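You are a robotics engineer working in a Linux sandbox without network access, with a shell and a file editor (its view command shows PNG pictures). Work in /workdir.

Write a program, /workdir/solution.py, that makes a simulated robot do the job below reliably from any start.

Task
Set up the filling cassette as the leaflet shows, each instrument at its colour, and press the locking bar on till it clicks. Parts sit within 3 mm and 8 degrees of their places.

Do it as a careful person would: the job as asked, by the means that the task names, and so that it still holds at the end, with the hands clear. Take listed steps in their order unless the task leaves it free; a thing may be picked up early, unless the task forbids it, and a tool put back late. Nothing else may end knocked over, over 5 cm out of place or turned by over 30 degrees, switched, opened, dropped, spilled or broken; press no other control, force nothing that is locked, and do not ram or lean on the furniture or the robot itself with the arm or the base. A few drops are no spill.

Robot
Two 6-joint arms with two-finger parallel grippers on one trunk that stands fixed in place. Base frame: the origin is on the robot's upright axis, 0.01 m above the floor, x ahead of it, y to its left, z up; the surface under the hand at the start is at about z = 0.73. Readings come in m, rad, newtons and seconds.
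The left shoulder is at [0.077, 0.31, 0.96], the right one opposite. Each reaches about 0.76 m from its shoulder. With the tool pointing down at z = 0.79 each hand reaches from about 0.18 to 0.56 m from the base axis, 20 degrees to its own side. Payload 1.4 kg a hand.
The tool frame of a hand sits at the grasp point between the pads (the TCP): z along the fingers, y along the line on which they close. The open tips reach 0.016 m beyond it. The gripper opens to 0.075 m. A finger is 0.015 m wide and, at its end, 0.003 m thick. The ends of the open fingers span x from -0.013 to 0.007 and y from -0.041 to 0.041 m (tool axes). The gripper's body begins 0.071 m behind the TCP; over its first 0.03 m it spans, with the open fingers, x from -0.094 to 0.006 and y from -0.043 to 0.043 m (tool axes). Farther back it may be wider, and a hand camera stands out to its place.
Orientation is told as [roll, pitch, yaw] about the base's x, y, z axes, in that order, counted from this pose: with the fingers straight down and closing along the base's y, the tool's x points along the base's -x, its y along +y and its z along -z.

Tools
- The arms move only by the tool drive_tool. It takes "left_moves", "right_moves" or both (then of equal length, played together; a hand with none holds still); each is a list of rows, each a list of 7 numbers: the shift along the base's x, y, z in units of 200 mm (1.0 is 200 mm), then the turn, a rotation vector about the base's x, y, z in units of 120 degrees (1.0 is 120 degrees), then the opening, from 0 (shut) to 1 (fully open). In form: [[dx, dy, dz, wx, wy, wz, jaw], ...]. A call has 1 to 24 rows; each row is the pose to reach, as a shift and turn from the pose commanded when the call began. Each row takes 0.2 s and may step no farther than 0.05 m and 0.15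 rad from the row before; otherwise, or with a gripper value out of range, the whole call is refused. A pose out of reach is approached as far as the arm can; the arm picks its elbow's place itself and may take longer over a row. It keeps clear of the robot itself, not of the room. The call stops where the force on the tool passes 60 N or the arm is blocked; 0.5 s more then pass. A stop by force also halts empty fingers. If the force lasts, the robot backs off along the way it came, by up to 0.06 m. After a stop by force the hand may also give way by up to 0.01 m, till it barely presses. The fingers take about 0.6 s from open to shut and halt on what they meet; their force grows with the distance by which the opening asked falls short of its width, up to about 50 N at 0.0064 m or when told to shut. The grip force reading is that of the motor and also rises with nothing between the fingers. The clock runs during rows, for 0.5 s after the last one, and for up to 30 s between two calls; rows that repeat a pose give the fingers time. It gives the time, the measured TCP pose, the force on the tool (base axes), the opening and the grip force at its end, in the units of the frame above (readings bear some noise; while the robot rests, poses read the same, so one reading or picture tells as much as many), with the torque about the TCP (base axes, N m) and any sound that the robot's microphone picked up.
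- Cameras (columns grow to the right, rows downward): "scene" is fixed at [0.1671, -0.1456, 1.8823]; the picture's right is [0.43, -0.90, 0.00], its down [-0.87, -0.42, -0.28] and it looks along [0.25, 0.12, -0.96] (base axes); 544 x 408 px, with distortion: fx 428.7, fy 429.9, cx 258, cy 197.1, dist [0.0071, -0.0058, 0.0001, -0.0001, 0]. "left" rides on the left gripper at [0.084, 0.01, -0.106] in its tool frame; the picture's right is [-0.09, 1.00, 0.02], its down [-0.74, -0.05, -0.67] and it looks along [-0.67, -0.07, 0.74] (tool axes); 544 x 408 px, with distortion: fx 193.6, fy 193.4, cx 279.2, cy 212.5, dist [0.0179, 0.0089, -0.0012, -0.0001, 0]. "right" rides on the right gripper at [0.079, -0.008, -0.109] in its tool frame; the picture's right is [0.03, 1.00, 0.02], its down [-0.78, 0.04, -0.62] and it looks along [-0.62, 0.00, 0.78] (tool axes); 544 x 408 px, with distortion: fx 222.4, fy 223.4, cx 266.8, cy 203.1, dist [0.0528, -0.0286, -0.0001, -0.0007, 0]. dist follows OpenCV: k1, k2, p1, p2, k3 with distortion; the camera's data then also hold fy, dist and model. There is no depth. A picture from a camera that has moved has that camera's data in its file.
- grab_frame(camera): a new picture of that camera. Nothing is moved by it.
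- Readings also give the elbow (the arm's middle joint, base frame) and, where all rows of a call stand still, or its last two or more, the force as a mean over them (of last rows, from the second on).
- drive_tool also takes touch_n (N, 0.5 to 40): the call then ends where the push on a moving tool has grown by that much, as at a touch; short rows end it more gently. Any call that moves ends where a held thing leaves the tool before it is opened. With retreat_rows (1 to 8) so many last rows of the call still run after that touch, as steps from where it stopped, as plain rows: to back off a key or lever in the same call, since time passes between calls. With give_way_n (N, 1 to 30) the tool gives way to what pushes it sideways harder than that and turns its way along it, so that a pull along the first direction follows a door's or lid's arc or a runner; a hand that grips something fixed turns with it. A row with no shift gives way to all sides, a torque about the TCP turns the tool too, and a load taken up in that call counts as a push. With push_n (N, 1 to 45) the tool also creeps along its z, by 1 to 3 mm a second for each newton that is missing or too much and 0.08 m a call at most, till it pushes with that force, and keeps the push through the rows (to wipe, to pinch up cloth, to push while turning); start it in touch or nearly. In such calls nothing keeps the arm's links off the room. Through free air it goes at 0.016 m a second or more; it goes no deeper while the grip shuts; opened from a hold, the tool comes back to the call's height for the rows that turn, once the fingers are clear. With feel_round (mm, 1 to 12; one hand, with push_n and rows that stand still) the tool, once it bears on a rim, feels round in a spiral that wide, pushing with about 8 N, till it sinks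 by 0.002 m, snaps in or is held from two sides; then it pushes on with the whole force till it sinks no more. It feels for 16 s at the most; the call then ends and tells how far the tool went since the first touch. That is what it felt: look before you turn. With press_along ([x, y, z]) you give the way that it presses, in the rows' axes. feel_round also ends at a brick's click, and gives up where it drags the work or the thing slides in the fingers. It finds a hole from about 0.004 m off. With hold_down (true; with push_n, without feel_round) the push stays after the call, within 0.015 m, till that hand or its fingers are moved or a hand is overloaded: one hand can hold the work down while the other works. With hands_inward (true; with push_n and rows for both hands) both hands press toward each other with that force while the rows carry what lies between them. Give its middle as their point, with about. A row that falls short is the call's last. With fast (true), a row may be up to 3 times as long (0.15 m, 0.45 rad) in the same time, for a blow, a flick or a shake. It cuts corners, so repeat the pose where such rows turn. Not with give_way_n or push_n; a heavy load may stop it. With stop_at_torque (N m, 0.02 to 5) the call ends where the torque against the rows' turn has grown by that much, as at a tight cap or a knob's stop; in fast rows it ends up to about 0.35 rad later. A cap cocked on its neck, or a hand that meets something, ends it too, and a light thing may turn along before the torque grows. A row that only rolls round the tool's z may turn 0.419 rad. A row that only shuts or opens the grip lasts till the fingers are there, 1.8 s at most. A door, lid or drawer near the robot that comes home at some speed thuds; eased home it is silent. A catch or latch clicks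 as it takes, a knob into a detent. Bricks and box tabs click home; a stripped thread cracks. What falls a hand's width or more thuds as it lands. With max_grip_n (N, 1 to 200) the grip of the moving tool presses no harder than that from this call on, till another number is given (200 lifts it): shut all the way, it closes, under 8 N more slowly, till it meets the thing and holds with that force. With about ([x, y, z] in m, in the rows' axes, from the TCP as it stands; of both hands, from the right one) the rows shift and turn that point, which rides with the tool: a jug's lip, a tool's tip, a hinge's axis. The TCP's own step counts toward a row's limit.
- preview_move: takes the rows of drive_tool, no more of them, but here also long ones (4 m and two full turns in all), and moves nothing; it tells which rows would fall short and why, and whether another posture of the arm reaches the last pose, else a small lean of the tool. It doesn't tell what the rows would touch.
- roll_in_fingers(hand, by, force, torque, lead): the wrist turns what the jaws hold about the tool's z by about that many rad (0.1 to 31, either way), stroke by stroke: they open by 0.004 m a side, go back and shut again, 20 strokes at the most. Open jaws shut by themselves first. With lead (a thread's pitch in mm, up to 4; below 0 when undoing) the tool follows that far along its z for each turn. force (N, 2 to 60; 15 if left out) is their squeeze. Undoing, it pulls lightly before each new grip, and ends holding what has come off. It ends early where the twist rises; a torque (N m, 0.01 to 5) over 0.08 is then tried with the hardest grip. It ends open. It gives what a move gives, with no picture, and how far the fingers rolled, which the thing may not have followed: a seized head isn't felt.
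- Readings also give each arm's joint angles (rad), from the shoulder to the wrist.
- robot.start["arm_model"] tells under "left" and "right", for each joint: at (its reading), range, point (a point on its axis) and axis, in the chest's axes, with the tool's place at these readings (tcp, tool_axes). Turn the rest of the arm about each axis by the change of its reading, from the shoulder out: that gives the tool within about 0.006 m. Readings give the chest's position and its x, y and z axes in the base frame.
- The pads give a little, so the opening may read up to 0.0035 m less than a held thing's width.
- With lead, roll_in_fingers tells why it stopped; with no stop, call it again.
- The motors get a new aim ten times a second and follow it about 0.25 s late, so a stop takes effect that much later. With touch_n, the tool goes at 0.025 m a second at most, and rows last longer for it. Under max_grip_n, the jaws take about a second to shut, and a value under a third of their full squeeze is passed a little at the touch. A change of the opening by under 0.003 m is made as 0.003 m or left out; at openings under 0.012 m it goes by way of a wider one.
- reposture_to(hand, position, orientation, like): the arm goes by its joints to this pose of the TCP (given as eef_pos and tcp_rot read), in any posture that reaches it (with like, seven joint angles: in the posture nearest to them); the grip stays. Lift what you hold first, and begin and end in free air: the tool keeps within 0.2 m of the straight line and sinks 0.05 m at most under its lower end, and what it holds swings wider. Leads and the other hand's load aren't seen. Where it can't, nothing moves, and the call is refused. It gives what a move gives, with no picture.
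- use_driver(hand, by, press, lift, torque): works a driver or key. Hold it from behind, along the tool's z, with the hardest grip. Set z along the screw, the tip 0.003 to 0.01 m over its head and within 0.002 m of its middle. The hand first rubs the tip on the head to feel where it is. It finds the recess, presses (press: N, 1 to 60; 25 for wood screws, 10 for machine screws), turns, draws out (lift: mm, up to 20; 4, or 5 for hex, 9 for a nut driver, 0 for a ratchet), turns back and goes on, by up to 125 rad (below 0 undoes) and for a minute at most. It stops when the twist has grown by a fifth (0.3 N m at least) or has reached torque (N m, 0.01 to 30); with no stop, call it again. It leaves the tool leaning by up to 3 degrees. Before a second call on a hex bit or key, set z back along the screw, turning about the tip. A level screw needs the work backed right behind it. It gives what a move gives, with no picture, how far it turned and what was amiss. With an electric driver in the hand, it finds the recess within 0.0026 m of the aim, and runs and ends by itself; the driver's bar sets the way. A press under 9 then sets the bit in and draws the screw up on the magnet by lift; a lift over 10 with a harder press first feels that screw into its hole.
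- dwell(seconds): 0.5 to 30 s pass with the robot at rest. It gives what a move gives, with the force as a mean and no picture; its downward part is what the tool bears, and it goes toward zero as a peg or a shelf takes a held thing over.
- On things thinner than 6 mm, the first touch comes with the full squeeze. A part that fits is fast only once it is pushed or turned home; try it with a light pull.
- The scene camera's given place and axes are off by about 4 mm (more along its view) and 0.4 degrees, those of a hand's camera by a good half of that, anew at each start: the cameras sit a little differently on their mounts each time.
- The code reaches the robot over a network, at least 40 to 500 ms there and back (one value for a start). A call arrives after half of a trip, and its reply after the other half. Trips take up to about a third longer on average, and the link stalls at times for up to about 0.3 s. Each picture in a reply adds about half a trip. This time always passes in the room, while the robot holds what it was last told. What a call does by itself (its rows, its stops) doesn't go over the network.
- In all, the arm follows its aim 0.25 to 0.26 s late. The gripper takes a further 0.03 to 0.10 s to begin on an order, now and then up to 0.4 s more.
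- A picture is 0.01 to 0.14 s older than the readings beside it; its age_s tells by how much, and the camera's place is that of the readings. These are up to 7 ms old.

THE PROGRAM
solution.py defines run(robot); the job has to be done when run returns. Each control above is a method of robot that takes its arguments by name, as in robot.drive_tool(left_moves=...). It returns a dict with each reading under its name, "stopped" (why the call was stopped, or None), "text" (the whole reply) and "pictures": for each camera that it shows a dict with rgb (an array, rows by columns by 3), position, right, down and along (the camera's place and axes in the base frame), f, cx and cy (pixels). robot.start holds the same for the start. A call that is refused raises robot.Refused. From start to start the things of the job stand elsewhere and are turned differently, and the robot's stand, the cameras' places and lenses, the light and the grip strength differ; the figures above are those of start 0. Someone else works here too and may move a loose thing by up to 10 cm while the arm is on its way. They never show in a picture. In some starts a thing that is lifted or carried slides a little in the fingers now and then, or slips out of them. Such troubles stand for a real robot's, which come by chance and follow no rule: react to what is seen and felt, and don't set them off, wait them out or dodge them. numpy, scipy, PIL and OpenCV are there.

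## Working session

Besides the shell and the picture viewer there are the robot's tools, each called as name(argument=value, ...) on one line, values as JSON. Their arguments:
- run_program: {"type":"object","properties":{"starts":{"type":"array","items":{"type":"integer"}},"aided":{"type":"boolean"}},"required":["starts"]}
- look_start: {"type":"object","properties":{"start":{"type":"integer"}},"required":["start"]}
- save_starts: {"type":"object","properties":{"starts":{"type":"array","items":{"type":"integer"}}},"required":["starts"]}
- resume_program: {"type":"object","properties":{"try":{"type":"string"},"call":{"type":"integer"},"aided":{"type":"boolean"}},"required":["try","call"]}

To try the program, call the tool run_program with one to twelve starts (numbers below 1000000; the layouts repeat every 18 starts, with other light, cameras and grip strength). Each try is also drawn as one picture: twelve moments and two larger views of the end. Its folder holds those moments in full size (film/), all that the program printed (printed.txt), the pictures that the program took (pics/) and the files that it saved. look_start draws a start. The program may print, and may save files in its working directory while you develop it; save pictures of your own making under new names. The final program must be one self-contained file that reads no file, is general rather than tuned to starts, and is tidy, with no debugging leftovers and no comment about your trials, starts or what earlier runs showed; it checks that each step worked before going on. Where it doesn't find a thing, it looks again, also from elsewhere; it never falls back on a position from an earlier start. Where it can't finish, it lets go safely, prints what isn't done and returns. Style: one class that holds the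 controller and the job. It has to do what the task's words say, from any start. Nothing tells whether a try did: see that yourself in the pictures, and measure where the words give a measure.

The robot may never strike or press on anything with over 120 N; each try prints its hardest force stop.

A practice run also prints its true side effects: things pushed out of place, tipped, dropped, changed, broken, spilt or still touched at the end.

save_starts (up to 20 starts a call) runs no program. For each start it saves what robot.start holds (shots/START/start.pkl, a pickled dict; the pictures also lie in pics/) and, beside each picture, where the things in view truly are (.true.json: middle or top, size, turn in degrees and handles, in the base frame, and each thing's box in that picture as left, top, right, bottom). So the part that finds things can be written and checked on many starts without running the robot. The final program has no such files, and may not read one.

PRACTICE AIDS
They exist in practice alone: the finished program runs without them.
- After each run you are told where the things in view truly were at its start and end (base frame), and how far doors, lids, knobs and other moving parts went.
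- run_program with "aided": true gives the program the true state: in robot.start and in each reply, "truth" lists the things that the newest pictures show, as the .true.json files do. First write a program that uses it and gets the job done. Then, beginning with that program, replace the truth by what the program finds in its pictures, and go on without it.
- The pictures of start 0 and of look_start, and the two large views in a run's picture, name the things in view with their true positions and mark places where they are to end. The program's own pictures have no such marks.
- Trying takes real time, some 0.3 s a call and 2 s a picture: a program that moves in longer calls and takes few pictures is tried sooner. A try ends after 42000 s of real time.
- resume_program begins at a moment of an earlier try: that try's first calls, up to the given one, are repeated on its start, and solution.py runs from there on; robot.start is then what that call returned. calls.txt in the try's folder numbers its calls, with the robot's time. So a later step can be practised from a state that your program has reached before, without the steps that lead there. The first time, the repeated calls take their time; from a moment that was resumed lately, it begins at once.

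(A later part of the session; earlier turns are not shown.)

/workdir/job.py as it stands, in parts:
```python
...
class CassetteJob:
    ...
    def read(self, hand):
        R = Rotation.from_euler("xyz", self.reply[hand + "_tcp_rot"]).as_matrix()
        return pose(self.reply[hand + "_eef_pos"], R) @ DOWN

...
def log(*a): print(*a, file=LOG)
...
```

```bash
cd /workdir && cat src/3b_job.py
```

```text
    # ------------------------------------------------------------ keeping track of things

    def seat(self, part):
        return self.cassette @ pose(part.place * self.unit) @ turn("z", part.yaw)

    def solids(self, part, T=None):
        return [apply(part.pose if T is None else T, solid * self.unit) for solid in part.kind.solids]

    def foot(self, part, T):
        return apply(T, part.kind.shape.corners * self.unit)[:, 2].min()

    def others(self, part=None):
        return [other for other in self.parts if other is not part and other.pose is not None]

    def screens(self, part):
        """Everything that may hide some of this part."""
        return self.others(part) + [Record(pose=self.cassette, kind=PATTERN.kind)]

    def over_cassette(self, T):
        return (abs((inv(self.cassette) @ T)[:2, 3]) < np.array([145, 95]) * self.unit).all()

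    def offset(self, part, T, goal):
        """The largest distance, sideways and in height, of the part's ends from where they should be."""
        points = part.kind.ends * self.unit
        error = min((apply(T @ option, points) - apply(goal, points) for option in part.turns[:2]), key=norm)
        return norm(error[:, :2], axis=1).max(), abs(error[:, 2]).max()

    def move_cassette(self, found):
        """Takes a new pose for the cassette and for all that lies in it."""
        held = [arm.held for arm in self.arms.values()]
        for part in self.others():
            if self.over_cassette(part.pose) and not any(part is other for other in held):
                part.pose = found @ inv(self.cassette) @ part.pose
        self.cassette = found

    def sight_cassette(self, view):
        """Measures the cassette's pose anew, as this hand in this posture sees it."""
        level = self.levelled(self.cassette, self.table + FLOOR_HEIGHT * self.unit)
        for guess, shift in ((self.cassette, 0.0025), (level, 0.002), (level, 0.005)):
            found = track_cassette(view, guess, shift, self.unit, self.others())
            log('    cassette', None if found is None else difference(found, self.cassette) * 1e3)  #dev
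            if found is not None:
                return self.move_cassette(found)
        self.astray = True
        raise RuntimeError("the cassette is not where it was")

    def regain_cassette(self):
        """Finds the cassette after it has been moved."""
        hand = HANDS[int(self.cassette[1, 3] + self.chance.normal(0, 0.05) > 0)]
        self.park(HANDS[hand == HANDS[0]])
        self.arms[hand].jaw = 1.0
        self.move_cassette(self.levelled(self.find_cassette(hand)[1], self.table + FLOOR_HEIGHT * self.unit))
        self.astray = False

    def at_rest(self, part, T, limit=0.03):
        """The pose with a tilt under the limit taken out; an instrument's roll is taken as none."""
        if part.kind is HANDLE:
            slope = np.arcsin(T[2, 0]) if abs(T[2, 0]) > limit else 0.0
            return pose(T[:3, 3], rot(UP * np.arctan2(T[1, 0], T[0, 0])) @ rot(-ACROSS * slope))
        index = abs(T[2, :3]).argmax()
        lean = np.cross(T[:3, index] * np.sign(T[2, index]), UP)
        middle = pose(part.kind.shape.points.mean(0) * self.unit)
        return nudged(T @ middle, np.r_[0, 0, 0, lean]) @ inv(middle) if norm(lean) < limit else T

    def grounded(self, part, T):
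        """The pose, raised so that the part does not reach into the cassette's floor."""
        return raised(T, max(-self.foot(part, inv(self.cassette) @ T), 0)) if self.over_cassette(T) else T

    def fit(self, view, part, guess, frame, spread):
        """A fit of a lying part, with what its outline leaves open settled by other signs; or None."""
        fit = fit_part(view, part, guess, frame, spread, self.unit, self.screens(part))
        if fit and part.kind is STAND:
            fit.pose = by_the_burs(view, fit.pose, self.unit)
        if fit and part.kind is RAIL:
            shift = by_the_ends(view, fit.pose, self.unit) @ inv(fit.pose)
            if norm(shift[:3, 3]) > MM:
                other = fit_part(view, part, shift @ fit.pose, shift @ frame, spread, self.unit, self.screens(part))
                fit = max(fit, other, key=merit)
        log_fit(view, part, guess, fit)  #dev
        return fit

    def refit(self, view, part, guess, shift, depth, tilt=0.005):
        """A convincing fit of a lying part within about this shift, depth and tilt of a guess; or None."""
        guess = self.at_rest(part, guess)
        corners = part.kind.shape.corners * self.unit
        yaw = 1e-4 if len(part.turns) > 2 and abs(guess[2, 2]) > 0.9 else min(shift / corners.max(), 0.15)
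        frame = guess if part.kind is HANDLE else pose(apply(guess, corners.mean(0)))
        spread = np.diag([shift, shift, 0, 1e-4 if part.kind is HANDLE else tilt, tilt, yaw])
        eye = apply(inv(frame), view.camera[:3, 3])
        spread[2, :3] = depth * eye / norm(eye)
        fit = self.fit(view, part, guess, frame, spread)
        return fit if convincing(part, fit) else None

    def locate(self, view, part, shift):
        """Measures the pose of a lying part from close by; gives how far it is from where it was thought to be."""
        before, level = part.pose, self.at_rest(part, part.pose, 0.5)
        depth = 0.0015 + 1.5 * shift
        fits = [self.refit(view, part, level, shift, depth)]
        if not fits[0] or fits[0].edge < 0.5 or not np.allclose(level, self.at_rest(part, before)):
            fits += [self.refit(view, part, level, 2 * shift, depth),
                     self.refit(view, part, before, shift, depth, 30 * shift)]
        best = fits[np.argmax([merit(fit) - 0.05 * rank for rank, fit in enumerate(fits)])]
        if best is None:
            part.last, part.pose = before if part.last is None else part.last, None
            raise RuntimeError(f"the {part.name} is not where it was")
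        part.last = part.pose = self.grounded(part, best.pose)
        return max(self.offset(part, part.pose, before))

    def judge(self, view, part, leeway):
        """Looks whether a part is in its seat; it counts as seated within the leeway of its place."""
        seat = self.seat(part)
        spreads = [np.diag([0.002, 0.0015, rise, 15 * rise, 15 * rise, 0.015]) for rise in (0.00005, 0.003)]
        fit, loose = (self.fit(view, part, seat, seat, spread) for spread in spreads)
        inside = convincing(part, fit) and (abs((inv(seat) @ fit.pose)[:3, 3]) < [0.007, 0.003, 0.003]).all()
        if inside and loose and loose.edge > fit.edge + 0.06:
            inside = self.offset(part, loose.pose, seat)[1] < 0.0035
        part.seated = inside and norm((inv(seat) @ fit.pose)[:2, 3] * [1, part.kind is not HANDLE]) < leeway
        log('  JUDGE', view.n, part.name, part.seated, fit and untwist(inv(seat) @ fit.pose)[:3] * 1e3, fit and '%.2f' % fit.edge)  #dev
        if inside:
            part.pose = fit.pose
        return inside

    def detect(self, view, part, around, toppled):
        """Looks for a part anywhere in a picture of a place; for a small one, toppled only if so told."""
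        best, lead = None, 0.55
        for rest in part.kind.rests if toppled or part.kind.long else part.kind.rests[:1]:
            for support in (16, 3) if part.kind is HANDLE else (5,):
                for T in part_candidates(view, part, rest, np.r_[around, self.table + support * self.unit], self.unit):
                    for tilt in (0.005, 0.15) if toppled else (0.005,):
                        fit = self.refit(view, part, T, 0.004, 0.004 + 0.03 * tilt, tilt)
                        score = merit(fit) + (0.1 if rest[2, 2] > 0.9 else -0.1) - 0.7 * tilt
                        if score > lead and fit.share > (0.5 if toppled else 0.7) and self.possible(part, fit.pose):
                            best, lead = self.grounded(part, self.at_rest(part, fit.pose)), score
        if best is not None and len(part.turns) == 1:
            lead = mirror_lead(view, best, self.unit) + (0 if part.last is None else 0.06 * best[:3, 0] @ part.last[:3, 0])
            log('    mirror', lead)  #dev
            best = None if abs(lead) < 0.04 else best @ turn("z", 0 if lead > 0 else 180)
        part.pose = best
        if best is not None: log('  found', view.n, part.name, best[:3, 3] * 1e3, best[2, :3])  #dev

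    def possible(self, part, T):
        """Whether a part could lie at this pose: about on the table, within reach, and not inside another part."""
        for other in self.others(part):
            corners = other.kind.shape.corners
            middle = apply(inv(other.pose) @ T, part.kind.shape.corners.mean(0) * self.unit) / self.unit
            if ((middle > corners.min(0) - 2) & (middle < corners.max(0) + 2)).all():
                return False
        if any(self.offset(part, T, mirage)[0] < 0.02 for mirage in part.mirages):
            return False
        reach = min(norm((T[:3, 3] - shoulder(hand))[:2]) for hand in HANDS)
        return reach < 0.72 and -0.008 < self.foot(part, T) - self.table < 0.04

    def look_at(self, aim, distance, heading=0):
        """A picture of a place on the table by the hand that gets there best; None if neither does."""
        poses, costs = [], []
        for yaw in range(-90, 91, 15):
            for pitch in range(-20, 31, 10):
                T = pose(aim) @ turn("z", yaw) @ turn("y", -pitch) @ DOWN
                poses.append(T @ pose(np.array([0.33, 0, -0.94]) * distance - [0.08, 0, -0.11]))
                costs.append(abs(pitch + 5) / 20 + abs(yaw - heading) / 60 + 100 * (poses[-1][2, 3] < self.table + 0.08))
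        costs = np.array([costs + reach_cost(hand, np.array(poses)) for hand in HANDS])
        costs += [[norm(self.tool(hand)[:2, 3] - aim[:2])] for hand in HANDS]
        if costs.min() > 100:
            return None
        side, index = np.unravel_index(costs.argmin(), costs.shape)
        self.bring_in(HANDS[side], poses[index])
        return self.look(HANDS[side])

    def confirm(self, view, part):
        """Looks at a find from another side; one that does not show there is taken back."""
        heading = np.degrees(np.arctan2(-view.tool[0, 1], view.tool[1, 1]))
        view = self.look_at(part.pose[:3, 3], 0.19, heading - np.copysign(55, heading))
        part.mirages.append(part.pose)
        with suppress(RuntimeError):
            if view:
                self.locate(view, part, 0.003)

    def search(self, part):
        """Looks where the part was last, or beside its fellows, and from there on over the table."""
        fellows = [other for other in self.parts if (other.kind is HANDLE) == (part.kind is HANDLE)]
        places = [np.array([x, y]) for x in (0.3, 0.42, 0.54) for y in np.arange(-0.54, 0.5, 0.17)]
        lost, visited, part.mirages = part.last is not None, [], []
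        for count in range(16):
            near = [other.pose[:2, 3] for other in fellows if other.pose is not None and not other.seated]
            likely = self.cassette[:2, 3] + ([0, 0.3] if part.kind is HANDLE else [0.02, -0.32])
            likely = part.last[:2, 3] if lost else np.mean(near, 0) if near else likely
            fresh = [p for p in [likely + [x, 0] for x in (0, 0.07, -0.075)] + places
                     if all(norm((p - seen) * [1, 0.6]) > 0.05 for seen in visited)]
            visited.append(min(fresh or places, key=lambda p: norm(p - likely)))
            distance = 0.27 if part.kind is HANDLE and (count or not lost) else 0.22
            view = self.look_at(np.r_[visited[-1], self.table + 0.02], distance, self.chance.normal(0, 30) * (count > 1))
            log(' search', part.name, visited[-1] * 1e3)  #dev
            for other in fellows if view else ():
                if other.pose is None:
                    self.detect(view, other, visited[-1], other is part and (lost or count > 6))
            if part.pose is not None and lost and part.colour not in HUES:
                self.confirm(view, part)
            if part.pose is not None:
                return
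        raise RuntimeError(f"the {part.name} was not found")

    def survey(self, view, part):
        """Measures anew what lies around a part."""
        for other in self.others(part):
            if not other.seated and norm(other.pose[:3, 3] - part.pose[:3, 3]) < 0.08:
                fit = self.refit(view, other, other.pose, 0.003, 0.005)
                if fit and fit.share > 0.5:
                    other.pose = self.at_rest(other, fit.pose)

    # ------------------------------------------------------------ planning

    def obstacles(self, part):
        solids = [apply(self.cassette, solid * self.unit) for solid in CASSETTE]
        return solids + [solid for other in self.others(part) for solid in self.solids(other)]

    def room(self, part, T):
        """What stands around a part at this pose, with a tight and with an ample margin."""
        foot, middle = self.foot(part, T), T[:3, 3]
        solids = [box((-1, 2), (-1, 1), (min(foot, self.table + 0.007),))] + self.obstacles(part)
        if part.kind is HANDLE and foot > self.table + 0.009 and not self.over_cassette(T):
            solids += [apply(self.at_rest(part, T), rib * self.unit) for rib in RACK_RIBS]
        return Record(middle=middle, reliefs=[relief(middle, solids, MM), relief(middle, solids, 4.5 * MM)])

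    def best_move(self, part, start, goals, boldness=0.0):
        """The best hand, grip and end pose for carrying a part from a start to one place; or None."""
        tools, widths, costs = grips(part.kind, start, self.unit)
        costs = costs + boldness * self.chance.random(len(costs))
        ends = goals[:, None] @ tools
        total = np.array([costs + reach_cost(hand, start @ tools) + reach_cost(hand, ends) for hand in HANDS])
        total += lean_cost(start @ tools) + lean_cost(ends)
        usable = np.isfinite(total).any((0, 1))
        if not usable.any():
            return None
        total[..., usable] += crowding(self.room(part, start), start @ tools[usable], widths[usable])
        h, t, g = np.unravel_index(np.argsort(total, None)[:1500], total.shape)
        total = total[h, t, g] + crowding(self.room(part, goals[0]), ends[t, g], widths[g])
        i = total.argmin()
        move = Record(hand=HANDS[h[i]], grip=tools[g[i]], width=widths[g[i]], goal=goals[t[i]], cost=total[i])
        return move if np.isfinite(move.cost) else None

    def stopovers(self, part):
        """Free places where a part can be set down in order to take it anew."""
        size = part.kind.shape.corners.max()
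        spots = [T for kind, T in self.vacated if (kind is HANDLE) == (part.kind is HANDLE)
                 and kind.shape.corners.max() > 0.7 * size]
        if not part.kind.long:
            spots += [T @ pose(ALONG * x) for kind, T in self.vacated if kind is RAIL for x in (-0.06, 0.06)]
        if part.kind is HANDLE:
            spots += [self.seat(other) for other in self.parts if other.kind is HANDLE]
            spots += [self.cassette @ pose(np.array([-24, 0, 5]) * self.unit)]
        elif not self.over_cassette(part.pose):
            spots += [self.upright(part, part.pose)]
        points = (part.kind.shape.points[::7] * [1, 0.8, 0] + [0, 0, 3]) * self.unit
        solids = self.obstacles(part)
        return [T for T in spots if intrusion(relief(T[:3, 3], solids, 0.2 * MM), T[:3, 3], apply(T, points)) < 0]

    def upright(self, part, T):
        """The pose in which a part would stand where it lies."""
        return self.levelled(T, self.foot(part, T))

    def tipped_up(self, part, spot):
        """Poses over a spot from which a toppled part, let go, falls a quarter turn nearer to upright."""
        R, poses = part.pose[:3, :3], []
        axis = np.cross(R[:, 2], UP) if R[2, 2] > -0.7 else R[:, 0]
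        angle = np.arccos(R[2, 2]) if R[2, 2] > -0.7 else np.pi / 2
        standing = rot(axis / norm(axis) * angle) @ R
        heading = np.arctan2(spot[1, 0], spot[0, 0]) - np.arctan2(standing[1, 0], standing[0, 0])
        for yaw in (0, 180) if part.kind.long else range(0, 360, 30):
            for tilt in np.radians([25, 35, 42] if part.kind is BAR else [12, 24] if R[2, 2] > -0.7 else [24, 42]):
                T = pose(spot[:3, 3], rot(UP * (heading + np.radians(yaw))) @ rot(axis / norm(axis) * (angle - tilt)) @ R)
                poses.append(raised(T, spot[2, 3] - self.foot(part, T)))
        return np.array(poses)

    def laid_ready(self, part, spot):
        """Poses on a spot in which a toppled part lies as now: a long one along it, another with its top to the robot."""
        lying = resting(part.kind, pose(R=self.at_rest(part, part.pose, 0.5)[:3, :3]), self.unit)
        axis, wanted = (lying[:, 0], spot[:, 0]) if part.kind.long else (lying[:, 2], -ALONG)
        angle = np.degrees(np.arctan2(wanted[1], wanted[0]) - np.arctan2(axis[1], axis[0]))
        yaws = (0, 180) if part.kind.long else range(-80, 81, 20)
        return np.array([pose(spot[:3, 3]) @ turn("z", angle + yaw) @ lying for yaw in yaws])

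    def plan(self, part, boldness):
        """The next move that brings the part to its seat, or nearer to it."""
        seats = self.seat(part) @ np.array(part.turns)
        toppled = part.kind is not HANDLE and part.pose[2, 2] < 0.7
        best = final = self.best_move(part, part.pose, seats, boldness)
        spots = self.stopovers(part) if best is None or best.cost > 4.5 else []
        for spot in spots:
            goals = self.tipped_up(part, spot) if toppled else spot @ np.array(part.kind.turns)
            first = self.best_move(part, part.pose, goals, boldness)
            second = first and self.best_move(part, spot if toppled else first.goal, seats)
            if second and (best is None or first.cost + second.cost + 2 < best.cost):
                best = first
                best.cost += second.cost + 2
        for spot in spots if toppled else ():
            best = best or self.best_move(part, part.pose, self.laid_ready(part, spot), boldness)
        if best is None:
            raise RuntimeError(f"no grip brings the {part.name} to its place")
        best.final, best.guided = best is final, self.over_cassette(best.goal)
        best.relative = inv(self.cassette) @ best.goal
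        return best
```

```bash
cd /workdir && cat src/3c_job.py; cat dev/base.py dev/drop.py dev/full.py; cat b3.py b7.py
```

```text
    # ------------------------------------------------------------ taking

    def near_seat(self, part):
        return max(self.offset(part, part.pose, self.seat(part))) < 0.008

    def approach(self, part, boldness):
        """Brings a hand over the part and measures it there; gives the move."""
        for _ in range(3):
            move = self.plan(part, boldness)
            log('PLAN', self.robot.n, part.name, move.hand, angles(part.pose @ move.grip), '>', angles(move.goal @ move.grip), 'cost %.1f' % move.cost, apply(move.grip, PAD) * 1e3, '' if move.final else move.goal[:3, 3] * 1e3)  #dev
            self.bring_in(move.hand, raised(part.pose @ move.grip, 0.055))
            view = self.look(move.hand)
            if self.over_cassette(part.pose):
                self.sight_cassette(view)
            move.inside = self.near_seat(part) and self.judge(view, part, 0)
            moved = 0 if move.inside else self.locate(view, part, 0.004)
            self.survey(view, part)
            crowded = crowding(self.room(part, part.pose), (part.pose @ move.grip)[None], np.array([move.width]))
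            if moved < 0.008 and np.isfinite(crowded):
                return move
        raise RuntimeError(f"the {part.name} could not be measured")

    def pick(self, part, move):
        hand, arm = move.hand, self.arms[move.hand]
        arm.jaw = (move.width + 2 * PLAY) / JAW
        tip = apply(part.pose @ move.grip, gripper_points(move.width))[:, 2].min()
        above = np.vstack(self.solids(part))[:, 2].max() - tip + 0.005
        self.move(hand, raised(part.pose @ move.grip, above + 0.002), step=0.015)
        if move.inside:
            self.sight_cassette(self.look(hand))
        elif self.locate(self.look(hand), part, 0.0015) > 0.006:
            raise RuntimeError(f"the {part.name} has moved")
        grasp = part.pose @ move.grip
        self.settle(hand, raised(grasp, above), 0.001)
        self.sink(hand, raised(grasp, 0.0005))
        self.settle(hand, grasp, 0.0009)
        log('   at grasp', difference(self.tool(hand), grasp) * 1e3)  #dev
        if self.tool(hand)[2, 3] > grasp[2, 3] + 0.003:
            raise RuntimeError(f"the fingers did not get round the {part.name}")
        self.set_jaw(hand, 0, max_grip_n=GRIP_FORCE)
        log('   gap %.1f' % ((self.gap(hand) - move.width) * 1e3), self.reply[hand + '_grip_force'])  #dev
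        if abs(self.gap(hand) - move.width + MM) > 3.5 * MM:
            raise RuntimeError(f"the {part.name} is not in the fingers")
        view = self.look(hand)
        if move.inside:
            self.sight_cassette(view)
        part.last = part.pose
        self.take_hold(view, part, move.grip)
        if not self.over_cassette(part.last) and not any(norm(T - part.last) < 0.02 for _, T in self.vacated):
            self.vacated.append((part.kind, self.at_rest(part, part.last) if part.kind is HANDLE
                                 else self.upright(part, part.last)))

    def fit_held(self, view, slide, pivot):
        """A fit of the held part, which may have slid and turned in the fingers by about this much; or None."""
        arm = self.arms[view.name]
        part, guess = arm.held, view.tool @ arm.anchor
        spread = np.diag([slide, 0.3 * min(slide, 0.002), slide, 0.01, pivot, 0.01])
        fit = fit_part(view, part, guess, view.tool @ pose(PAD), spread, self.unit, self.screens(part))
        log_fit(view, part, guess, fit)  #dev
        return fit if convincing(part, fit) else None

    def take_hold(self, view, part, grip):
        """Notes how a part sits in the fingers. A rail shrinks in the grip, so its distance stays as it was."""
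        arm = self.arms[view.name]
        hold = inv(view.tool) @ part.pose
        hold = pose(-ACROSS * apply(hold @ grip, PAD)[1]) @ hold
        arm.held, arm.anchor, arm.lifted = part, hold, False
        for slide in (0.003 if part.kind is RAIL else 0.002, 0.001):
            fit = self.fit_held(view, slide, 0.05 if part.kind is RAIL else 0.017)
            arm.anchor = inv(view.tool) @ fit.pose if fit else arm.anchor
        sight = (PAD - arm.mount[:3, 3]) / norm(PAD - arm.mount[:3, 3])
        farther = sight @ (apply(hold @ grip, PAD) - apply(arm.anchor @ grip, PAD))
        arm.bias = pose(sight * (farther if part.kind is RAIL else MM if part.kind is HANDLE else 0))
        arm.hold = arm.bias @ arm.anchor

    def sight_held(self, view):
        """Measures how the part sits in the fingers now. The farther it seems to have slid, the better that must fit."""
        arm = self.arms[view.name]
        best = self.fit_held(view, 0.0008, 0.017)
        for slide in (0.003, 0.009):
            fit = self.fit_held(view, slide, 25 * slide)
            if fit and (not best or fit.edge > best.edge + 0.05):
                distance = max(self.offset(arm.held, fit.pose, view.tool @ arm.anchor))
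                if merit(fit) - 15 * min(distance, 0.015) > max(merit(best) + 0.07, 0.6):
                    best, arm.anchor = fit, inv(view.tool) @ fit.pose
                    log('   SLID', view.n)  #dev
        arm.hold = arm.bias @ (inv(view.tool) @ best.pose if best else arm.anchor)
        arm.held.pose = view.tool @ arm.hold

    # ------------------------------------------------------------ setting down

    def carry(self, hand, goal, height):
        """Lifts the held part just clear of everything and takes it to this height over a goal."""
        arm = self.arms[hand]
        part, here, there = arm.held, self.tool(hand), goal @ inv(arm.hold)
        top = max(solid[:, 2].max() for solid in self.obstacles(part)) + 0.012
        load = np.vstack(self.solids(part, arm.hold) + gripper_hulls(self.gap(hand)))
        up, down = (max(top - apply(T, load)[:, 2].min(), 0.014, least) for T, least in ((here, 0), (there, height)))
        arm.lifted = True
        self.move(hand, raised(here, 0.012), step=0.006)
        self.move(hand, raised(here, up), raised(there, down), raised(there, height), step=0.025)

    def measure(self, move):
        """Sees the held part and the cassette in one picture, and from that the pose that the part is to end in."""
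        part = self.arms[move.hand].held
        if self.gap(move.hand) < 0.5 * move.width:
            raise RuntimeError(f"the {part.name} has slipped out")
        view = self.look(move.hand)
        self.sight_held(view)
        if move.guided:
            self.sight_cassette(view)
            move.goal = self.cassette @ move.relative
        if len(part.turns) > 2 and move.goal[2, 2] > 0.999:
            spin = inv(move.goal) @ part.pose
            move.goal = move.goal @ pose(R=rot(UP * np.arctan2(spin[1, 0], spin[0, 0])))
        log('   error', view.n, untwist(inv(move.goal) @ part.pose) * 1e3)  #dev

    def align(self, move, aside, tolerance):
        """Steers the held part till it hangs at this offset from its goal."""
        arm = self.arms[move.hand]
        for count in range(4):
            sideways, vertical = self.offset(arm.held, arm.held.pose, pose(aside) @ move.goal)
            if sideways < tolerance * (1 + 0.2 * count) and vertical < 0.0028:
                return
            target = pose(aside) @ move.goal @ inv(arm.hold)
            if joints(move.hand, target)[1] < 0:
                raise RuntimeError(f"the {arm.held.name} has turned too far in the fingers")
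            self.settle(move.hand, target, 0.75 * tolerance)
            self.measure(move)

    def lower(self, part, move):
        """Carries the part to its goal and lowers it; where it meets an edge, lifts it and tries a little aside."""
        hand, arm, entry = move.hand, self.arms[move.hand], part.kind.entry * self.unit
        self.carry(hand, move.goal, entry + 0.016)
        for aside in np.array([0, 0, 1.3, -1.3, 2.6, -2.6]) * MM:
            self.measure(move)
            self.align(move, UP * (entry + 0.004) + aside * self.tool(hand)[:3, 0],
                       part.kind.aim * MM if move.guided else 2 * MM)
            self.sink(hand, move.goal @ inv(arm.hold))
            self.measure(move)
            sideways, vertical = self.offset(part, part.pose, move.goal)
            log('   down %.1f %.1f' % (sideways * 1e3, vertical * 1e3), self.reply[hand + '_contact_force'])  #dev
            if vertical < entry - 0.0028 or self.clicked or not move.final:
                arm.lifted = False
                return
            self.shift(hand, np.r_[0, 0, entry + 0.006, 0, 0, 0])
        raise RuntimeError(f"the {part.name} does not go in")

    def put(self, part, move):
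        """Sets the held part down where the move ends. One that is in its seat already need not be lifted."""
        if not (move.final and move.inside and (part.kind is HANDLE or part.kind is BAR)):
            self.lower(part, move)
        if part.kind is BAR and move.final:
            self.press(move.hand)
        elif part.kind is HANDLE and move.final:
            self.centre(move)
        self.let_go(move.hand)

    def centre(self, move):
        """Moves an instrument along its notches, just off their bottom, till it lies midway."""
        arm = self.arms[move.hand]
        for count in range(4):
            seat = self.seat(arm.held)
            along, across, high = (inv(seat) @ arm.held.pose)[:3, 3]
            if abs(along) < 0.0007 + 0.0001 * count and high < 0.003:
                return
            self.steer(move.hand, pose(seat[:3, :3] @ [-along, -across / 2, 0.0015 - high]) @ self.tool(move.hand), 0.8)
            self.measure(move)

    def press(self, hand):
        """Pushes down, harder each time, till the click is heard; then takes the push off."""
        arm = self.arms[hand]
        self.set_jaw(hand, 0, max_grip_n=200)
        for force in (8, 18, 30, 45):
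            if not self.clicked:
                self.drive(hand, [arm.command] * 8, push_n=force, press_along=[0, 0, -1])
                log('   pressed', force, self.reply[hand + '_contact_force'], difference(self.read(hand), arm.command) * 1e3)  #dev
        for depth in () if self.clicked else (0.004, 0.004, -0.008):
            self.shift(hand, np.r_[0, 0, -depth, 0, 0, 0])
            log('   pressed', 50, self.reply[hand + '_contact_force'], difference(self.read(hand), arm.command) * 1e3)  #dev
        self.drive(hand, [arm.command] * 12, push_n=2, press_along=[0, 0, -1])
        arm.doubt = 1.0
        log('   after', self.reply[hand + '_contact_force'], difference(self.read(hand), arm.command) * 1e3); self.look(hand)  #dev

    def let_go(self, hand):
        """Opens the fingers a little and lifts the hand clear."""
        arm = self.arms[hand]
        arm.held = None
        if arm.jaw == 0:
            self.set_jaw(hand, self.gap(hand) + 2 * PLAY + MM)
        if self.tool(hand)[2, 3] < self.table + 0.07:
            self.shift(hand, np.r_[0, 0, 0.015, 0, 0, 0])
            self.move(hand, raised(self.tool(hand), 0.04))
            log('   clear', difference(self.read(hand), arm.command) * 1e3)  #dev

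    def back_out(self, hand):
        """After a setback: a part that is still carried goes back where it came from, and the hand lets go."""
        arm = self.arms[hand]
        with suppress(RuntimeError):
            if arm.held and arm.lifted and self.gap(hand) > 0.004:
                self.carry(hand, arm.held.last, 0.008)
                self.shift(hand, np.r_[0, 0, -0.008, 0, 0, 0], touch_n=8)
        for _ in range(2):
            with suppress(RuntimeError):
                return self.let_go(hand)

    # ------------------------------------------------------------ the steps

    def inspect(self, place):
        """A picture from above of a place in the cassette, with the cassette measured in it."""
        aim = apply(self.cassette, np.array([place[0], place[1], 15]) * self.unit)
        view = self.look_at(aim, 0.19) or self.look_at(aim, 0.26)
        if view is None:
            raise RuntimeError("the cassette is out of reach")
        self.sight_cassette(view)
        return view

    def attempt(self, part, boldness, leeway):
        """One move of a part toward its seat, and a look at how it sits."""
        if self.astray:
            self.regain_cassette()
        if part.pose is None:
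            self.search(part)
        move = self.approach(part, boldness)
        self.clicked = False
        self.pick(part, move)
        self.put(part, move)
        part.last = part.pose
        if move.final:
            view = self.inspect(part.place)
            if not self.judge(view, part, leeway):
                self.locate(view, part, 0.004)

    def install(self, part):
        """Brings a part to its seat, in as many moves as it takes."""
        count, setbacks = 0, []
        while not part.seated:
            if count > 11 or len(setbacks) > 6:
                raise RuntimeError(setbacks[-1] if setbacks else f"the {part.name} does not come to sit in its place")
            try:
                self.attempt(part, 0.4 * len(setbacks), min(part.kind.leeway + 0.1 * count, 2.7) * MM)
            except RuntimeError as error:
                log('SETBACK', self.robot.n, error)  #dev
                setbacks.append(str(error))
                for hand in HANDS:
                    self.back_out(hand)
                if part.pose is not None:
                    part.last, part.pose = part.pose, None
            if part.kind is BAR:
                part.seated = self.clicked
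            count += 1

    def review(self):
        """Looks over the whole cassette: is each part still in its seat?"""
        spots = np.array([-76, 28, 110])
        for x in spots:
            if self.astray:
                self.regain_cassette()
            view = self.inspect([x, 0])
            for part in self.parts:
                if part.seated and x == spots[abs(spots - part.place[0]).argmin()]:
                    self.judge(view, part, 2.6 * MM)

    def assemble(self):
        """The leaflet's steps. The bar goes on only when all else is seen in its seat."""
        contents = self.parts[:-1]
        self.calibrate()
        for part in self.parts:
            with suppress(RuntimeError):
                if part.pose is None:
                    self.search(part)
        for _ in range(3):
            for part in contents:
                self.install(part)
            with suppress(RuntimeError):
                self.review()
                if all(part.seated for part in contents):
                    break
        for part in self.parts:
            self.install(part)

    def run(self):
        try:
            self.assemble()
            print("The cassette is set up, and the locking bar has clicked.")
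        except (RuntimeError, self.robot.Refused) as error:
            print(f"Stopped: {error}. Not done: {', '.join(part.name for part in self.parts if not part.seated)}.")
        for hand in HANDS:
            with suppress(RuntimeError, self.robot.Refused):
                self.back_out(hand)
                self.park(hand)


def run(robot):
    CassetteJob(robot).run()


# ======== development only
import pickle, time, os, copy
np.set_printoptions(precision=1, suppress=True, linewidth=200)
LOG = open('log.txt', 'a', buffering=1) if not os.environ.get('OFFLINE') else None if os.environ.get('V') else open(os.devnull, 'w')
def log(*a): print(*a, file=LOG)
class Tap:
    def __init__(s, robot): s.r = robot; s.start = robot.start; s.Refused = robot.Refused; s.n = 0; s.rec = []; s.truth = []
    def __getattr__(s, name):
        def f(**k):
            r = getattr(s.r, name)(**k); s.n += 1; s.rec.append((name, k, r))
            if name == 'grab_frame': s.truth = r.get('truth') or []
            if r.get('stopped'): log('  STOPPED', s.n, r['stopped'])
            for key in r:
                if 'sound' in key or 'hear' in key: log('  SOUND', s.n, key, r[key])
            return r
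        return f
def log_fit(view, part, guess, fit):
    if fit is None: log('    fit', getattr(view, 'n', ''), part.name, None)
    else: log('    fit', getattr(view, 'n', ''), part.name, difference(fit.pose, guess) * 1e3, 'sh %.2f e %.2f t %.2f f %.2f' % (fit.share, fit.edge, fit.tint, fit.fill), '' if convincing(part, fit) else 'NO')
def angles(T):
    y = T[:3, 1]; yaw = np.arctan2(-y[0], y[1]); roll = np.arcsin(y[2]); L = (rot(UP * yaw) @ rot(ALONG * roll)).T @ T[:3, 2]
    return 'yaw %.0f pitch %.0f roll %.0f' % tuple(np.degrees([yaw, np.arctan2(L[0], -L[2]), roll]))
# development only: lets each part fall once during its first carry, and goes on after a failure
_carry, _install = CassetteJob.carry, CassetteJob.install
def carry(self, hand, goal, height):
    arm = self.arms[hand]; part = arm.held; i = next(i for i, p in enumerate(self.parts) if p is part)
    rng = np.random.default_rng(int(self.unit * 1e9) + i + SEED)
    if getattr(part, 'dropped', 0) or rng.random() > (0.3 if part.kind is HANDLE and i < 8 else 0.6 if i < 10 else 1): part.dropped = 1; return _carry(self, hand, goal, height)
    part.dropped = 1; drive = self.drive
    def cut(hand, poses, **o):
        if len(poses) < 8: return drive(hand, poses, **o)
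        k = rng.integers(2, len(poses) - 1); drive(hand, poses[:k]); arm.jaw = (self.gap(hand) + .004) / JAW; drive(hand, poses[k:k + 2]); log('DROP', self.robot.n, part.name)
        raise RuntimeError('dropped for a test')
    self.drive = cut
    try: _carry(self, hand, goal, height)
    finally: del self.drive
def install(self, part):
    if getattr(part, 'given_up', 0): return
    try: _install(self, part)
    except RuntimeError as e: part.given_up = 1; log('GIVEUP', self.robot.n, part.name, e); self.look('scene')
CassetteJob.carry, CassetteJob.install = carry, install
SEED = 0
import traceback
def run(robot):
    tap = Tap(robot); j = CassetteJob(tap); t = time.time(); shots = {}
    look = j.look
    def spy(camera):
        v = look(camera); w = copy.copy(v); w.maps = {}; w.rgb = tap.rec[-1][2]['pictures'][camera]['rgb']; w.free = np.packbits(v.free > .5)
        w.balance = j.balance.get(camera); w.truth = tap.truth; w.cassette = j.cassette; w.parts = [(p.pose, p.seated) for p in j.parts]
        a = j.arms.get(camera); w.held = None if not a or not a.held else (next(i for i, p in enumerate(j.parts) if p is a.held), a.hold); w.gap = a and j.gap(camera); w.command = a and a.command
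        shots[v.n] = w; return v
    j.look = spy
    try: j.run()
    except Exception: log(traceback.format_exc()); print(traceback.format_exc()[-600:])
    j.look('scene')
    print('real %.0f s, %d calls, %d pictures, not seated:' % (time.time() - t, tap.n, len(shots)), [p.name for p in j.parts if not p.seated])
    calls = [(n, k, {a: b for a, b in r.items() if a not in ('pictures', 'truth')}) for n, k, r in tap.rec]
    pickle.dump(dict(shots=shots, calls=calls, unit=j.unit, table=j.table, vacated=[T for _, T in j.vacated], arms={h: Record(**{**vars(a), 'held': None}) for h, a in j.arms.items()}), open('rec.pkl', 'wb'))
# benchmark of detect on lost parts:  b3.py indices [v]
from slip import *
from multiprocessing import Pool
import job
cv2.setNumThreads(1)
B=pickle.load(open('b1.pkl','rb'))
def one(k):
    o=B[k]; j,v=state(o['R'],o['n']); p=j.parts[o['i']]; t=true_of(v,o['i'],np.r_[o['aim'],.75]); fits=[]; t0=time.time()
    job.log_fit=lambda v,p,g,f: fits.append(f)
    j.detect(v,p,o['aim'],True); mid=p.kind.shape.corners.mean(0)*j.unit; vis=False
    c=thing(v,'filling'); off=np.r_[v.cassette[:2,3]-c['centre'][:2],0] if c else 0
    def err(T): return norm((apply(T,mid)-t['centre']-off)[:2])*1e3 if t else 999
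    if t:
        x,y=project(v,np.array(t['centre'])).astype(int); vis=15<x<530 and 15<y<390 and v.free[y,x]>0 and abs(t['centre'][:2]-o['aim']).max()<.13
    f=p.pose is not None and min((f for f in fits if f),key=lambda f:norm(f.pose-p.pose)); near=[g for g in fits if g and err(g.pose)<9]; g=max(near,key=merit) if near else None
    s=lambda f:'e%.2f t%.2f f%.2f s%.1f z%.1f h%d'%(f.edge,f.tint,f.fill,f.share,f.pose[2,2 if p.kind is not HANDLE else 0],(j.foot(p,f.pose)-j.table)*1e3) if f else '-'
    res=('hit' if err(p.pose)<12 else 'ghost' if not vis else 'wrong') if p.pose is not None else 'miss' if vis else 'none'
    return k,res,'%s:%d'%(o['run'][9:],o['n']),(s(f)+' d%d'%err(p.pose) if f else '')+(' | '+s(g) if res in('miss','wrong') else ''),p.pose,time.time()-t0
if __name__=='__main__':
  for i in map(int,sys.argv[1].split(',')):
    with Pool(2) as P: r=P.map(one,[k for k,o in enumerate(B) if o['i']==i],1)
    pickle.dump(r,open('b3_%d.pkl'%i,'wb'))
    print(NAMES[i],{k:sum(x[1]==k for x in r) for k in ('hit','miss','wrong','ghost','none')},'%.1f s'%np.mean([x[-1] for x in r]))
    for x in sorted(r,key=lambda x:x[1]):
        if len(sys.argv)>2 and x[1][0] in sys.argv[2]: print(' ',*[str(a).replace('0.','.') for a in x[:4]])
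# rank of the true pose among the candidates
from slip import *
import job
from multiprocessing import Pool
B=pickle.load(open('b1.pkl','rb')); cv2.setNumThreads(1)
if os.path.exists('try.py'): exec(open('try.py').read(),job.__dict__)
def one(k):
    o=B[k]; j,v=state(o['R'],o['n']); p=j.parts[o['i']]; T0=o['ref'][0]; best=99
    for rest in p.kind.rests:
        if p.kind is not HANDLE and abs(rest[2,2]-T0[2,2])>.5: continue
        for support in (16,3) if p.kind is HANDLE else (5,):
            for r,T in enumerate(job.part_candidates(v,p,rest,np.r_[o['aim'],j.table+support*j.unit],j.unit)):
                mid=p.kind.shape.corners.mean(0)*j.unit; a,b,e=apply(T,mid),apply(T0,mid),v.camera[:3,3]; a=e+(a-e)*(b-e)[2]/(a-e)[2]; d=abs((a-b)@T0[:3,:3])
                ax=2 if len(p.turns)>2 else 0
                if (d<([.02,.006,.006] if p.kind.long else .009)).all() and abs(T[:3,ax]@T0[:3,ax])>.88: best=min(best,r)
    return best
for i in map(int,sys.argv[1].split(',')):
    ks=[k for k,o in enumerate(B) if o['i']==i and o['ref'] and abs(o['ref'][0][:2,3]-o['aim']).max()<.14]; t0=time.time()
    with Pool(2) as P: r=np.array(P.map(one,ks,2))
    print(NAMES[i],len(ks),'ranks',np.bincount(np.minimum(r,12)),'missed',[k for k,x in zip(ks,r) if x>98][:14],'%.1f s'%((time.time()-t0)*2/len(ks)))
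```

```bash
cd /workdir && cat slip.py show.py seg.sh; grep -n -E "purple" runs/016_start38/log.txt | head -40; python3 show.py 016_start38:213,215:7
```

```text
# truth of the held part in the tool frame, per hold (frame offset taken from the cassette)
from rec import *
NAMES=['silicone rail']*2+['red mirror','orange','yellow','green','blue','purple','white','black','pellet','liner cup','red bur','locking']
def true_of(v,i,near):
    L=[t for t in v.truth if t['name'].startswith(NAMES[i])]
    return min(L,key=lambda t:norm(np.array(t['centre'])-near)) if L else None
if __name__=='__main__':
  for d in sorted(glob.glob('runs/'+sys.argv[1]+'*')):
    R=load(d[5:]); print('==',d); ns=sorted(R.shots)
    for m,n in zip(ns,ns[1:]):
        w,v=R.shots[m],R.shots[n]
        if v.held and not w.held:
            i=v.held[0]; a,b=true_of(w,i,w.tool[:3,3]),true_of(v,i,v.tool[:3,3])
            if a and b:
                h=lambda t:(t['foot_top_z'][1]-t['foot_top_z'][0])*1e3
                dz=((b['centre'][2]-v.tool[2,3])-(a['centre'][2]-w.tool[2,3]))*1e3
                if len(sys.argv)>2 or abs(h(b)-h(a))>3.5 or abs(dz)>3.5: print(m,NAMES[i][:6],v.name[0],angles(w.tool),'pad',apply(inv(v.held[1]),PAD)*1e3,'gap %.1f %.1f'%(w.gap*1e3,v.gap*1e3),'h %.0f>%.0f dz %.1f'%(h(a),h(b),dz))
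# show.py  run:n:partindex ...   crops around the believed pose after picture n
from rec import *
cache={}; ims=[]
K=float(os.environ.get('K',3)); W=int(os.environ.get('W',45)); H=int(os.environ.get('H',W))
for a in sys.argv[1:]:
    r,ns,i=a.split(':'); R=cache.get(r) or load(r); cache[r]=R; i=int(i)
    for n in ns.split(','):
        n=min(R.shots,key=lambda m:abs(m-int(n))); j,v=state(R,n); nxt=R.shots[min([m for m in R.shots if m>n] or [n])]; p=j.parts[i]
        T=v.tool@nxt.held[1] if nxt.held and nxt.held[0]==i else nxt.parts[i][0]; c=(0,255,0)
        if T is None or (v.held and not nxt.held): T=p.pose; c=(0,0,255)
        e=outline(v,p.kind.shape,T,R.unit,j.screens(p)); x,y=project(v,apply(T,p.kind.shape.corners.mean(0)*R.unit)).astype(int)
        x=np.clip(x,W,544-W); y=np.clip(y,H,408-H); ims.append(pic(v,[(e.pixels,c)],K,(x-W,y-H,x+W,y+H)))
sheet(ims,max(1,int(1400/(2*W*K))))
#!/bin/bash
# seg.sh run from to [pattern]
awk -v a=$2 -v b=$3 '{n=($1=="fit"||$1=="error"||$1=="PLAN"||$1=="JUDGE")?$2:n} n>=a&&n<=b' runs/$1/log.txt | grep -E "${4:-.}" | sed 's/  */ /g; s/ 0\./ ./g; s/-0\./-./g; s/\[ /[/; s/ instrument//; s/pellet //; s/liner //' | cut -c1-130
110:    fit 39 purple instrument [  1.9   0.1   0.6   0.    0.  -15.9] sh 1.00 e 0.41 t 0.25 f 0.57 
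111:    fit 39 purple instrument [ -5.6   4.    0.3   0.    0.1 165. ] sh 1.00 e 0.29 t 0.18 f 0.48 NO
112:    fit 39 purple instrument [  -1.6   -4.4   -0.5    0.     0.2 -182.4] sh 1.00 e 0.29 t 0.15 f 0.38 NO
113:    fit 39 purple instrument [ -2.1  -4.1   2.1  -0.1  -0.1 209.8] sh 1.00 e 0.26 t 0.09 f 0.25 NO
114:    fit 39 purple instrument [  0.3   0.9   2.2  -0.   -0.1 -14.2] sh 1.00 e 0.40 t 0.30 f 0.62 
115:    fit 39 purple instrument [ -3.8   4.1  -0.8   0.3   0.6 182.5] sh 1.00 e 0.31 t 0.21 f 0.49 NO
116:    fit 39 purple instrument [  -1.9   -4.1    0.2   -0.    -0.  -177. ] sh 1.00 e 0.29 t 0.16 f 0.40 NO
117:    fit 39 purple instrument [  1.6  -4.8   1.9  -0.2  -0.3 211.8] sh 1.00 e 0.27 t 0.12 f 0.30 NO
118:  found 39 purple instrument [477.3 223.2 745.7] [0. 0. 1.]
214:    fit 87 purple instrument [-5.7  1.6  7.  -0.  -0.1 -0.2] sh 1.00 e 0.37 t 0.27 f 0.63 
222:    fit 89 purple instrument [-0.3  0.6  1.7 -0.1 -0.3  5.8] sh 1.00 e 0.42 t 0.23 f 0.68 
314:    fit 150 purple instrument [-0.5 -1.2 -0.7 -0.  -0.1 -8.4] sh 1.00 e 0.35 t 0.28 f 0.67 
413:PLAN 211 purple instrument left yaw -16 pitch 20 roll 0 > yaw 6 pitch 20 roll -0 cost 0.5 [ 0.  -0.   1.5] 
414:    fit 213 purple instrument [-1.   0.3  2.1  0.1  0.2  5.6] sh 1.00 e 0.42 t 0.24 f 0.65 
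415:    fit 213 purple instrument [-0.8  0.2  1.8  0.1  0.3  5.5] sh 1.00 e 0.42 t 0.24 f 0.67 
416:    fit 213 purple instrument [-1.2  0.4  2.3  1.5  5.1  5.4] sh 1.00 e 0.41 t 0.23 f 0.66 
418:    fit 215 purple instrument [ 0.8 -0.1 -0.9 -0.  -0.2  0.4] sh 1.00 e 0.35 t 0.12 f 0.55 NO
419:    fit 215 purple instrument [ 0.8 -0.1 -1.  -0.1 -0.2  0.2] sh 1.00 e 0.35 t 0.12 f 0.55 NO
420:    fit 215 purple instrument [ 0.9 -0.2 -1.  -0.3 -1.1  0.5] sh 1.00 e 0.35 t 0.12 f 0.55 NO
421:SETBACK 215 the purple instrument is not where it was
423: search purple instrument [469.7 224.4]
424:    fit 219 purple instrument [  1.2   0.2  -1.7   0.    0.  -17.5] sh 1.00 e 0.36 t 0.29 f 0.65 
425:    fit 219 purple instrument [  2.4   0.1  -4.3  -5.  -18.6 -19.6] sh 1.00 e 0.37 t 0.31 f 0.65 
426:    fit 219 purple instrument [  0.3   3.7  -0.8   0.1   0.1 216.6] sh 1.00 e 0.25 t 0.17 f 0.50 NO
427:    fit 219 purple instrument [   2.1    2.7    1.4  -62.1 -107.6  198.8] sh 1.00 e 0.25 t 0.17 f 0.47 NO
428:    fit 219 purple instrument [  -1.3   -2.5   -1.4    0.     0.5 -135.7] sh 1.00 e 0.28 t 0.11 f 0.39 NO
429:    fit 219 purple instrument [ -0.5  -0.7  -1.5   1.5  28.3 -76.5] sh 1.00 e 0.22 t 0.07 f 0.36 NO
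430:    fit 219 purple instrument [  0.8  -3.6   0.4  -0.1  -0.1 181.7] sh 1.00 e 0.20 t 0.08 f 0.25 NO
431:    fit 219 purple instrument [  0.8  -3.6   0.1  -5.4  -9.4 182. ] sh 1.00 e 0.20 t 0.08 f 0.25 NO
432:    fit 219 purple instrument [ -3.    0.    6.2  -0.4  -1.3 -17.7] sh 1.00 e 0.35 t 0.33 f 0.66 
433:    fit 219 purple instrument [ -2.2  -0.1   5.  -11.8 -44.  -21. ] sh 1.00 e 0.38 t 0.32 f 0.67 
434:    fit 219 purple instrument [ -0.5   4.3  -0.    0.    0.1 229.7] sh 1.00 e 0.29 t 0.23 f 0.56 
435:    fit 219 purple instrument [  0.4   4.    0.6  56.   96.9 238.8] sh 1.00 e 0.30 t 0.22 f 0.58 
436:    fit 219 purple instrument [  -1.7   -1.8   -0.5    0.     0.7 -139.6] sh 1.00 e 0.28 t 0.13 f 0.42 NO
437:    fit 219 purple instrument [  -5.1   -1.1    1.9   -2.2  -41.1 -141.4] sh 1.00 e 0.28 t 0.13 f 0.42 NO
438:    fit 219 purple instrument [   4.2    1.1    0.3   -0.    -0.3 -120.5] sh 1.00 e 0.22 t 0.08 f 0.24 NO
439:    fit 219 purple instrument [   4.4    1.1   -1.5   -9.4 -179.  -126.8] sh 1.00 e 0.24 t 0.09 f 0.25 NO
440:  found 219 purple instrument [472.7 224.5 749.7] [0. 0. 1.]
441:PLAN 219 purple instrument left yaw -16 pitch 20 roll 0 > yaw 6 pitch 20 roll -0 cost 1.5 [ 0. -0.  5.] 
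442:    fit 221 purple instrument [ 1.2 -0.4  1.5  0.   0.1 10.7] sh 1.00 e 0.40 t 0.25 f 0.68 
```

View /workdir/v/a.png

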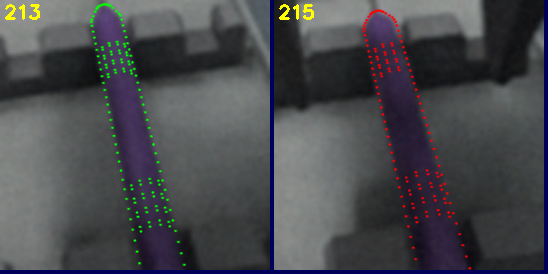

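```bash
cd /workdir && cat rec.py; cat > w1.py <<'EOF'
# weakest accepted fits at pick time per run and colour
import re,glob,sys,numpy as np
for d in sorted(glob.glob('runs/'+sys.argv[1]+'*')):
    L=open(d+'/log.txt').read().split('\n'); out={}
    for i,l in enumerate(L):
        if l.startswith('PLAN'):
            n=int(l.split()[1]); name=l.split()[2]
            best={}
            for m in L[i+1:i+30]:
                if m.startswith(('PLAN','SETBACK','   at grasp')): break
                k=re.match(r'\s+fit (\d+) (\w+).* e (\S+) t (\S+) f (\S+)',m)
                if k and k[2]==name:
                    v=tuple(map(float,k.groups()[2:])); best[k[1]]=max(best.get(k[1],(0,0,0)),v,key=sum)
            for v in best.values(): out[name]=min(out.get(name,(9,9,9)),v,key=sum)
    print(d[5:],' '.join('%s %.2f'%(k[:3],sum(v) if k not in('white','black','pellet') else v[0]+v[1]) for k,v in out.items()))
EOF
ls runs | cut -c1-3 | uniq -c; python3 w1.py 016; python3 w1.py 013
```

```text
import os,sys; os.environ['OFFLINE']='1'
from job import *
import pickle,glob,time
from tomo import stack
np.set_printoptions(precision=1,suppress=True,linewidth=200)
def load(run):
    d=sorted(glob.glob(f'runs/{run}*'))[0]; R=Record(**pickle.load(open(d+'/rec.pkl','rb'))); R.dir=d; return R
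def view(R,n):
    v=copy.copy(R.shots[n]); v.rgb=v.rgb.astype(np.float32)*(1 if v.balance is None else v.balance); v.free=np.unpackbits(v.free).reshape(408,544).astype(np.float32); v.maps={}; return v
def state(R,n):
    v=view(R,n); j=CassetteJob.__new__(CassetteJob); j.unit=R.unit; j.table=R.table; j.vacated=[]; j.cassette=v.cassette; j.parts=make_parts(); j.arms=copy.deepcopy(R.arms); j.robot=Record(n=n); j.chance=np.random.default_rng(0)
    for p,(T,s) in zip(j.parts,v.parts): p.pose,p.seated=T,s
    if v.held: a=j.arms[v.name]; a.held=j.parts[v.held[0]]; a.hold=v.held[1]
    return j,v
def thing(v,name):
    L=[t for t in v.truth if t['name'].startswith(name)]; return L[0] if L else None
def pic(v,marks=(),k=1.5,crop=(0,0,544,240)):
    x0,y0,x1,y1=crop; im=cv2.resize(np.clip(v.rgb[y0:y1,x0:x1,::-1],0,255).astype(np.uint8),None,fx=k,fy=k,interpolation=cv2.INTER_CUBIC)
    for px,c in marks:
        for p in px: cv2.circle(im,tuple(np.round(((p-[x0,y0]+.5)*k-.5)*8).astype(int).tolist()),5,c,-1,cv2.LINE_AA,3)
    im=np.ascontiguousarray(im[::-1,::-1]); cv2.putText(im,str(v.n),(4,18),0,.6,(0,255,255),2); return im
def sheet(ims,cols=2,name='a'): cv2.imwrite(f'v/{name}.png',stack([ims[i:i+cols] for i in range(0,len(ims),cols)]))
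if __name__=='__main__':
    R=load(sys.argv[1]); ns=[min(R.shots,key=lambda m:abs(m-int(n))) for n in sys.argv[2:]]; big=len(ns)<=6
    sheet([pic(view(R,n),k=1.5 if big else 1) for n in ns],2 if big else 3)
      1 002
      1 003
      3 005
      1 006
      1 007
      1 008
      3 009
      2 010
      3 011
     10 012
     10 013
      9 014
      2 015
     12 016
016_start38 rai 1.83 red 1.54 ora 1.82 yel 1.67 gre 1.31 blu 1.27 pur 1.01 whi 0.56 bla 0.65 pel 0.86 lin 1.37 bur 1.33 loc 2.14
016_start39 rai 2.06 red 1.71 ora 1.85 yel 1.91 gre 1.54 blu 1.44 pur 1.51 whi 0.75 bla 0.98 pel 0.97 lin 1.53 bur 2.51 loc 2.08
016_start40 rai 1.68 red 1.61 ora 1.72 yel 1.57 gre 1.38 blu 1.14 pur 1.22 whi 0.74 bla 0.66 pel 0.66 lin 1.16 bur 1.17 loc 1.98
016_start41 rai 1.91 red 1.84 ora 1.98 yel 1.84 gre 1.72 blu 1.54 pur 1.53 whi 1.04 bla 0.96 pel 0.84 lin 1.49 bur 2.50 loc 1.52
016_start42 rai 1.85 red 1.99 ora 1.99 yel 2.10 gre 1.75 blu 1.77 pur 1.42 whi 0.94 bla 1.04 pel 0.85 lin 1.42 bur 2.51 loc 1.95
016_start43 rai 1.76 red 1.83 ora 1.93 yel 1.87 gre 1.49 blu 1.47 pur 1.39 whi 0.95 bla 0.78 pel 0.77 lin 0.09 bur 2.51 loc 1.86
016_start44 rai 1.89 red 1.67 ora 1.78 yel 1.90 gre 1.22 blu 1.19 pur 1.35 whi 0.74 bla 0.81 pel 0.78 lin 1.59 bur 2.50 loc 2.13
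016_start45 rai 1.90 red 1.73 ora 1.86 yel 1.95 gre 1.39 blu 1.46 pur 1.58 whi 0.94 bla 1.16 pel 0.87 lin 1.74 bur 0.20 loc 2.20
016_start46 rai 1.97 red 1.90 ora 1.98 yel 2.00 gre 1.79 blu 1.70 pur 1.61 whi 1.23 bla 1.01 pel 0.92 lin 1.47 bur 2.21 loc 1.98
016_start47 rai 1.67 red 1.69 ora 1.79 yel 1.80 gre 1.57 blu 1.57 pur 1.50 whi 0.91 bla 0.95 pel 0.67 lin 1.49 bur 2.40 loc 1.95
016_start48 rai 1.95 red 1.75 ora 1.96 yel 2.01 gre 1.61 blu 1.56 pur 1.53 whi 0.93 bla 0.78 pel 0.79 lin 1.42 bur 2.26 loc 2.27
016_start49 rai 1.78 red 1.82 ora 1.94 yel 1.80 gre 1.64 blu 1.50 pur 1.34 whi 1.03 bla 0.86 pel 0.72 lin 1.55 bur 2.50 loc 2.07
013_start10 rai 1.91 red 1.64 ora 1.85 yel 1.95 gre 1.59 blu 1.47 pur 1.35 whi 1.11 bla 0.82 pel 0.75 lin 1.44 bur 2.48 loc 2.21
013_start11 rai 1.42 red 1.85
013_start12 rai 1.88 red 1.52 ora 1.72 yel 1.68 gre 1.38 blu 1.17 pur 1.17 whi 0.66 bla 0.53 pel 0.22
013_start13 rai 1.75 red 1.57 ora 1.62 yel 1.79 gre 1.46 blu 1.29 pur 1.47 whi 0.40 bla 0.88 pel 0.94 lin 1.42 bur 2.30 loc 1.63
013_start14 rai 1.82 red 1.70 ora 2.10 yel 2.15 gre 1.70 blu 1.57 pur 1.54 whi 0.79 bla 1.08 pel 0.88 lin 1.42 bur 2.46 loc 1.69
013_start15 rai 1.43 red 1.69 ora 1.94 yel 1.94 gre 1.71 blu 1.56 pur 1.41 whi 0.84 bla 0.97 pel 0.84 lin 1.59 bur 2.57 loc 2.03
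013_start16 rai 1.88 red 1.68 ora 1.96 yel 1.91 gre 1.54 blu 1.44 pur 1.57 whi 0.92 bla 0.83 pel 0.90 lin 1.59 bur 2.49 loc 1.97
013_start17 rai 1.80 red 1.80 ora 1.78 yel 1.79 gre 1.61 blu 1.52 pur 1.45 whi 0.81 bla 0.71 pel 0.29 lin 1.49 bur 2.38 loc 2.05
013_start18 rai 1.81 red 1.84 ora 1.78 yel 1.95 gre 1.44 blu 1.37 pur 1.46 whi 0.80 bla 0.78 pel 0.84 lin 1.27 bur 2.33 loc 2.13
013_start23 rai 2.00 red 1.78 ora 1.99 yel 2.05 gre 1.71 blu 1.64 pur 1.65 whi 1.03 bla 0.94 pel 0.77 lin 1.60 bur 2.33 loc 1.42
```

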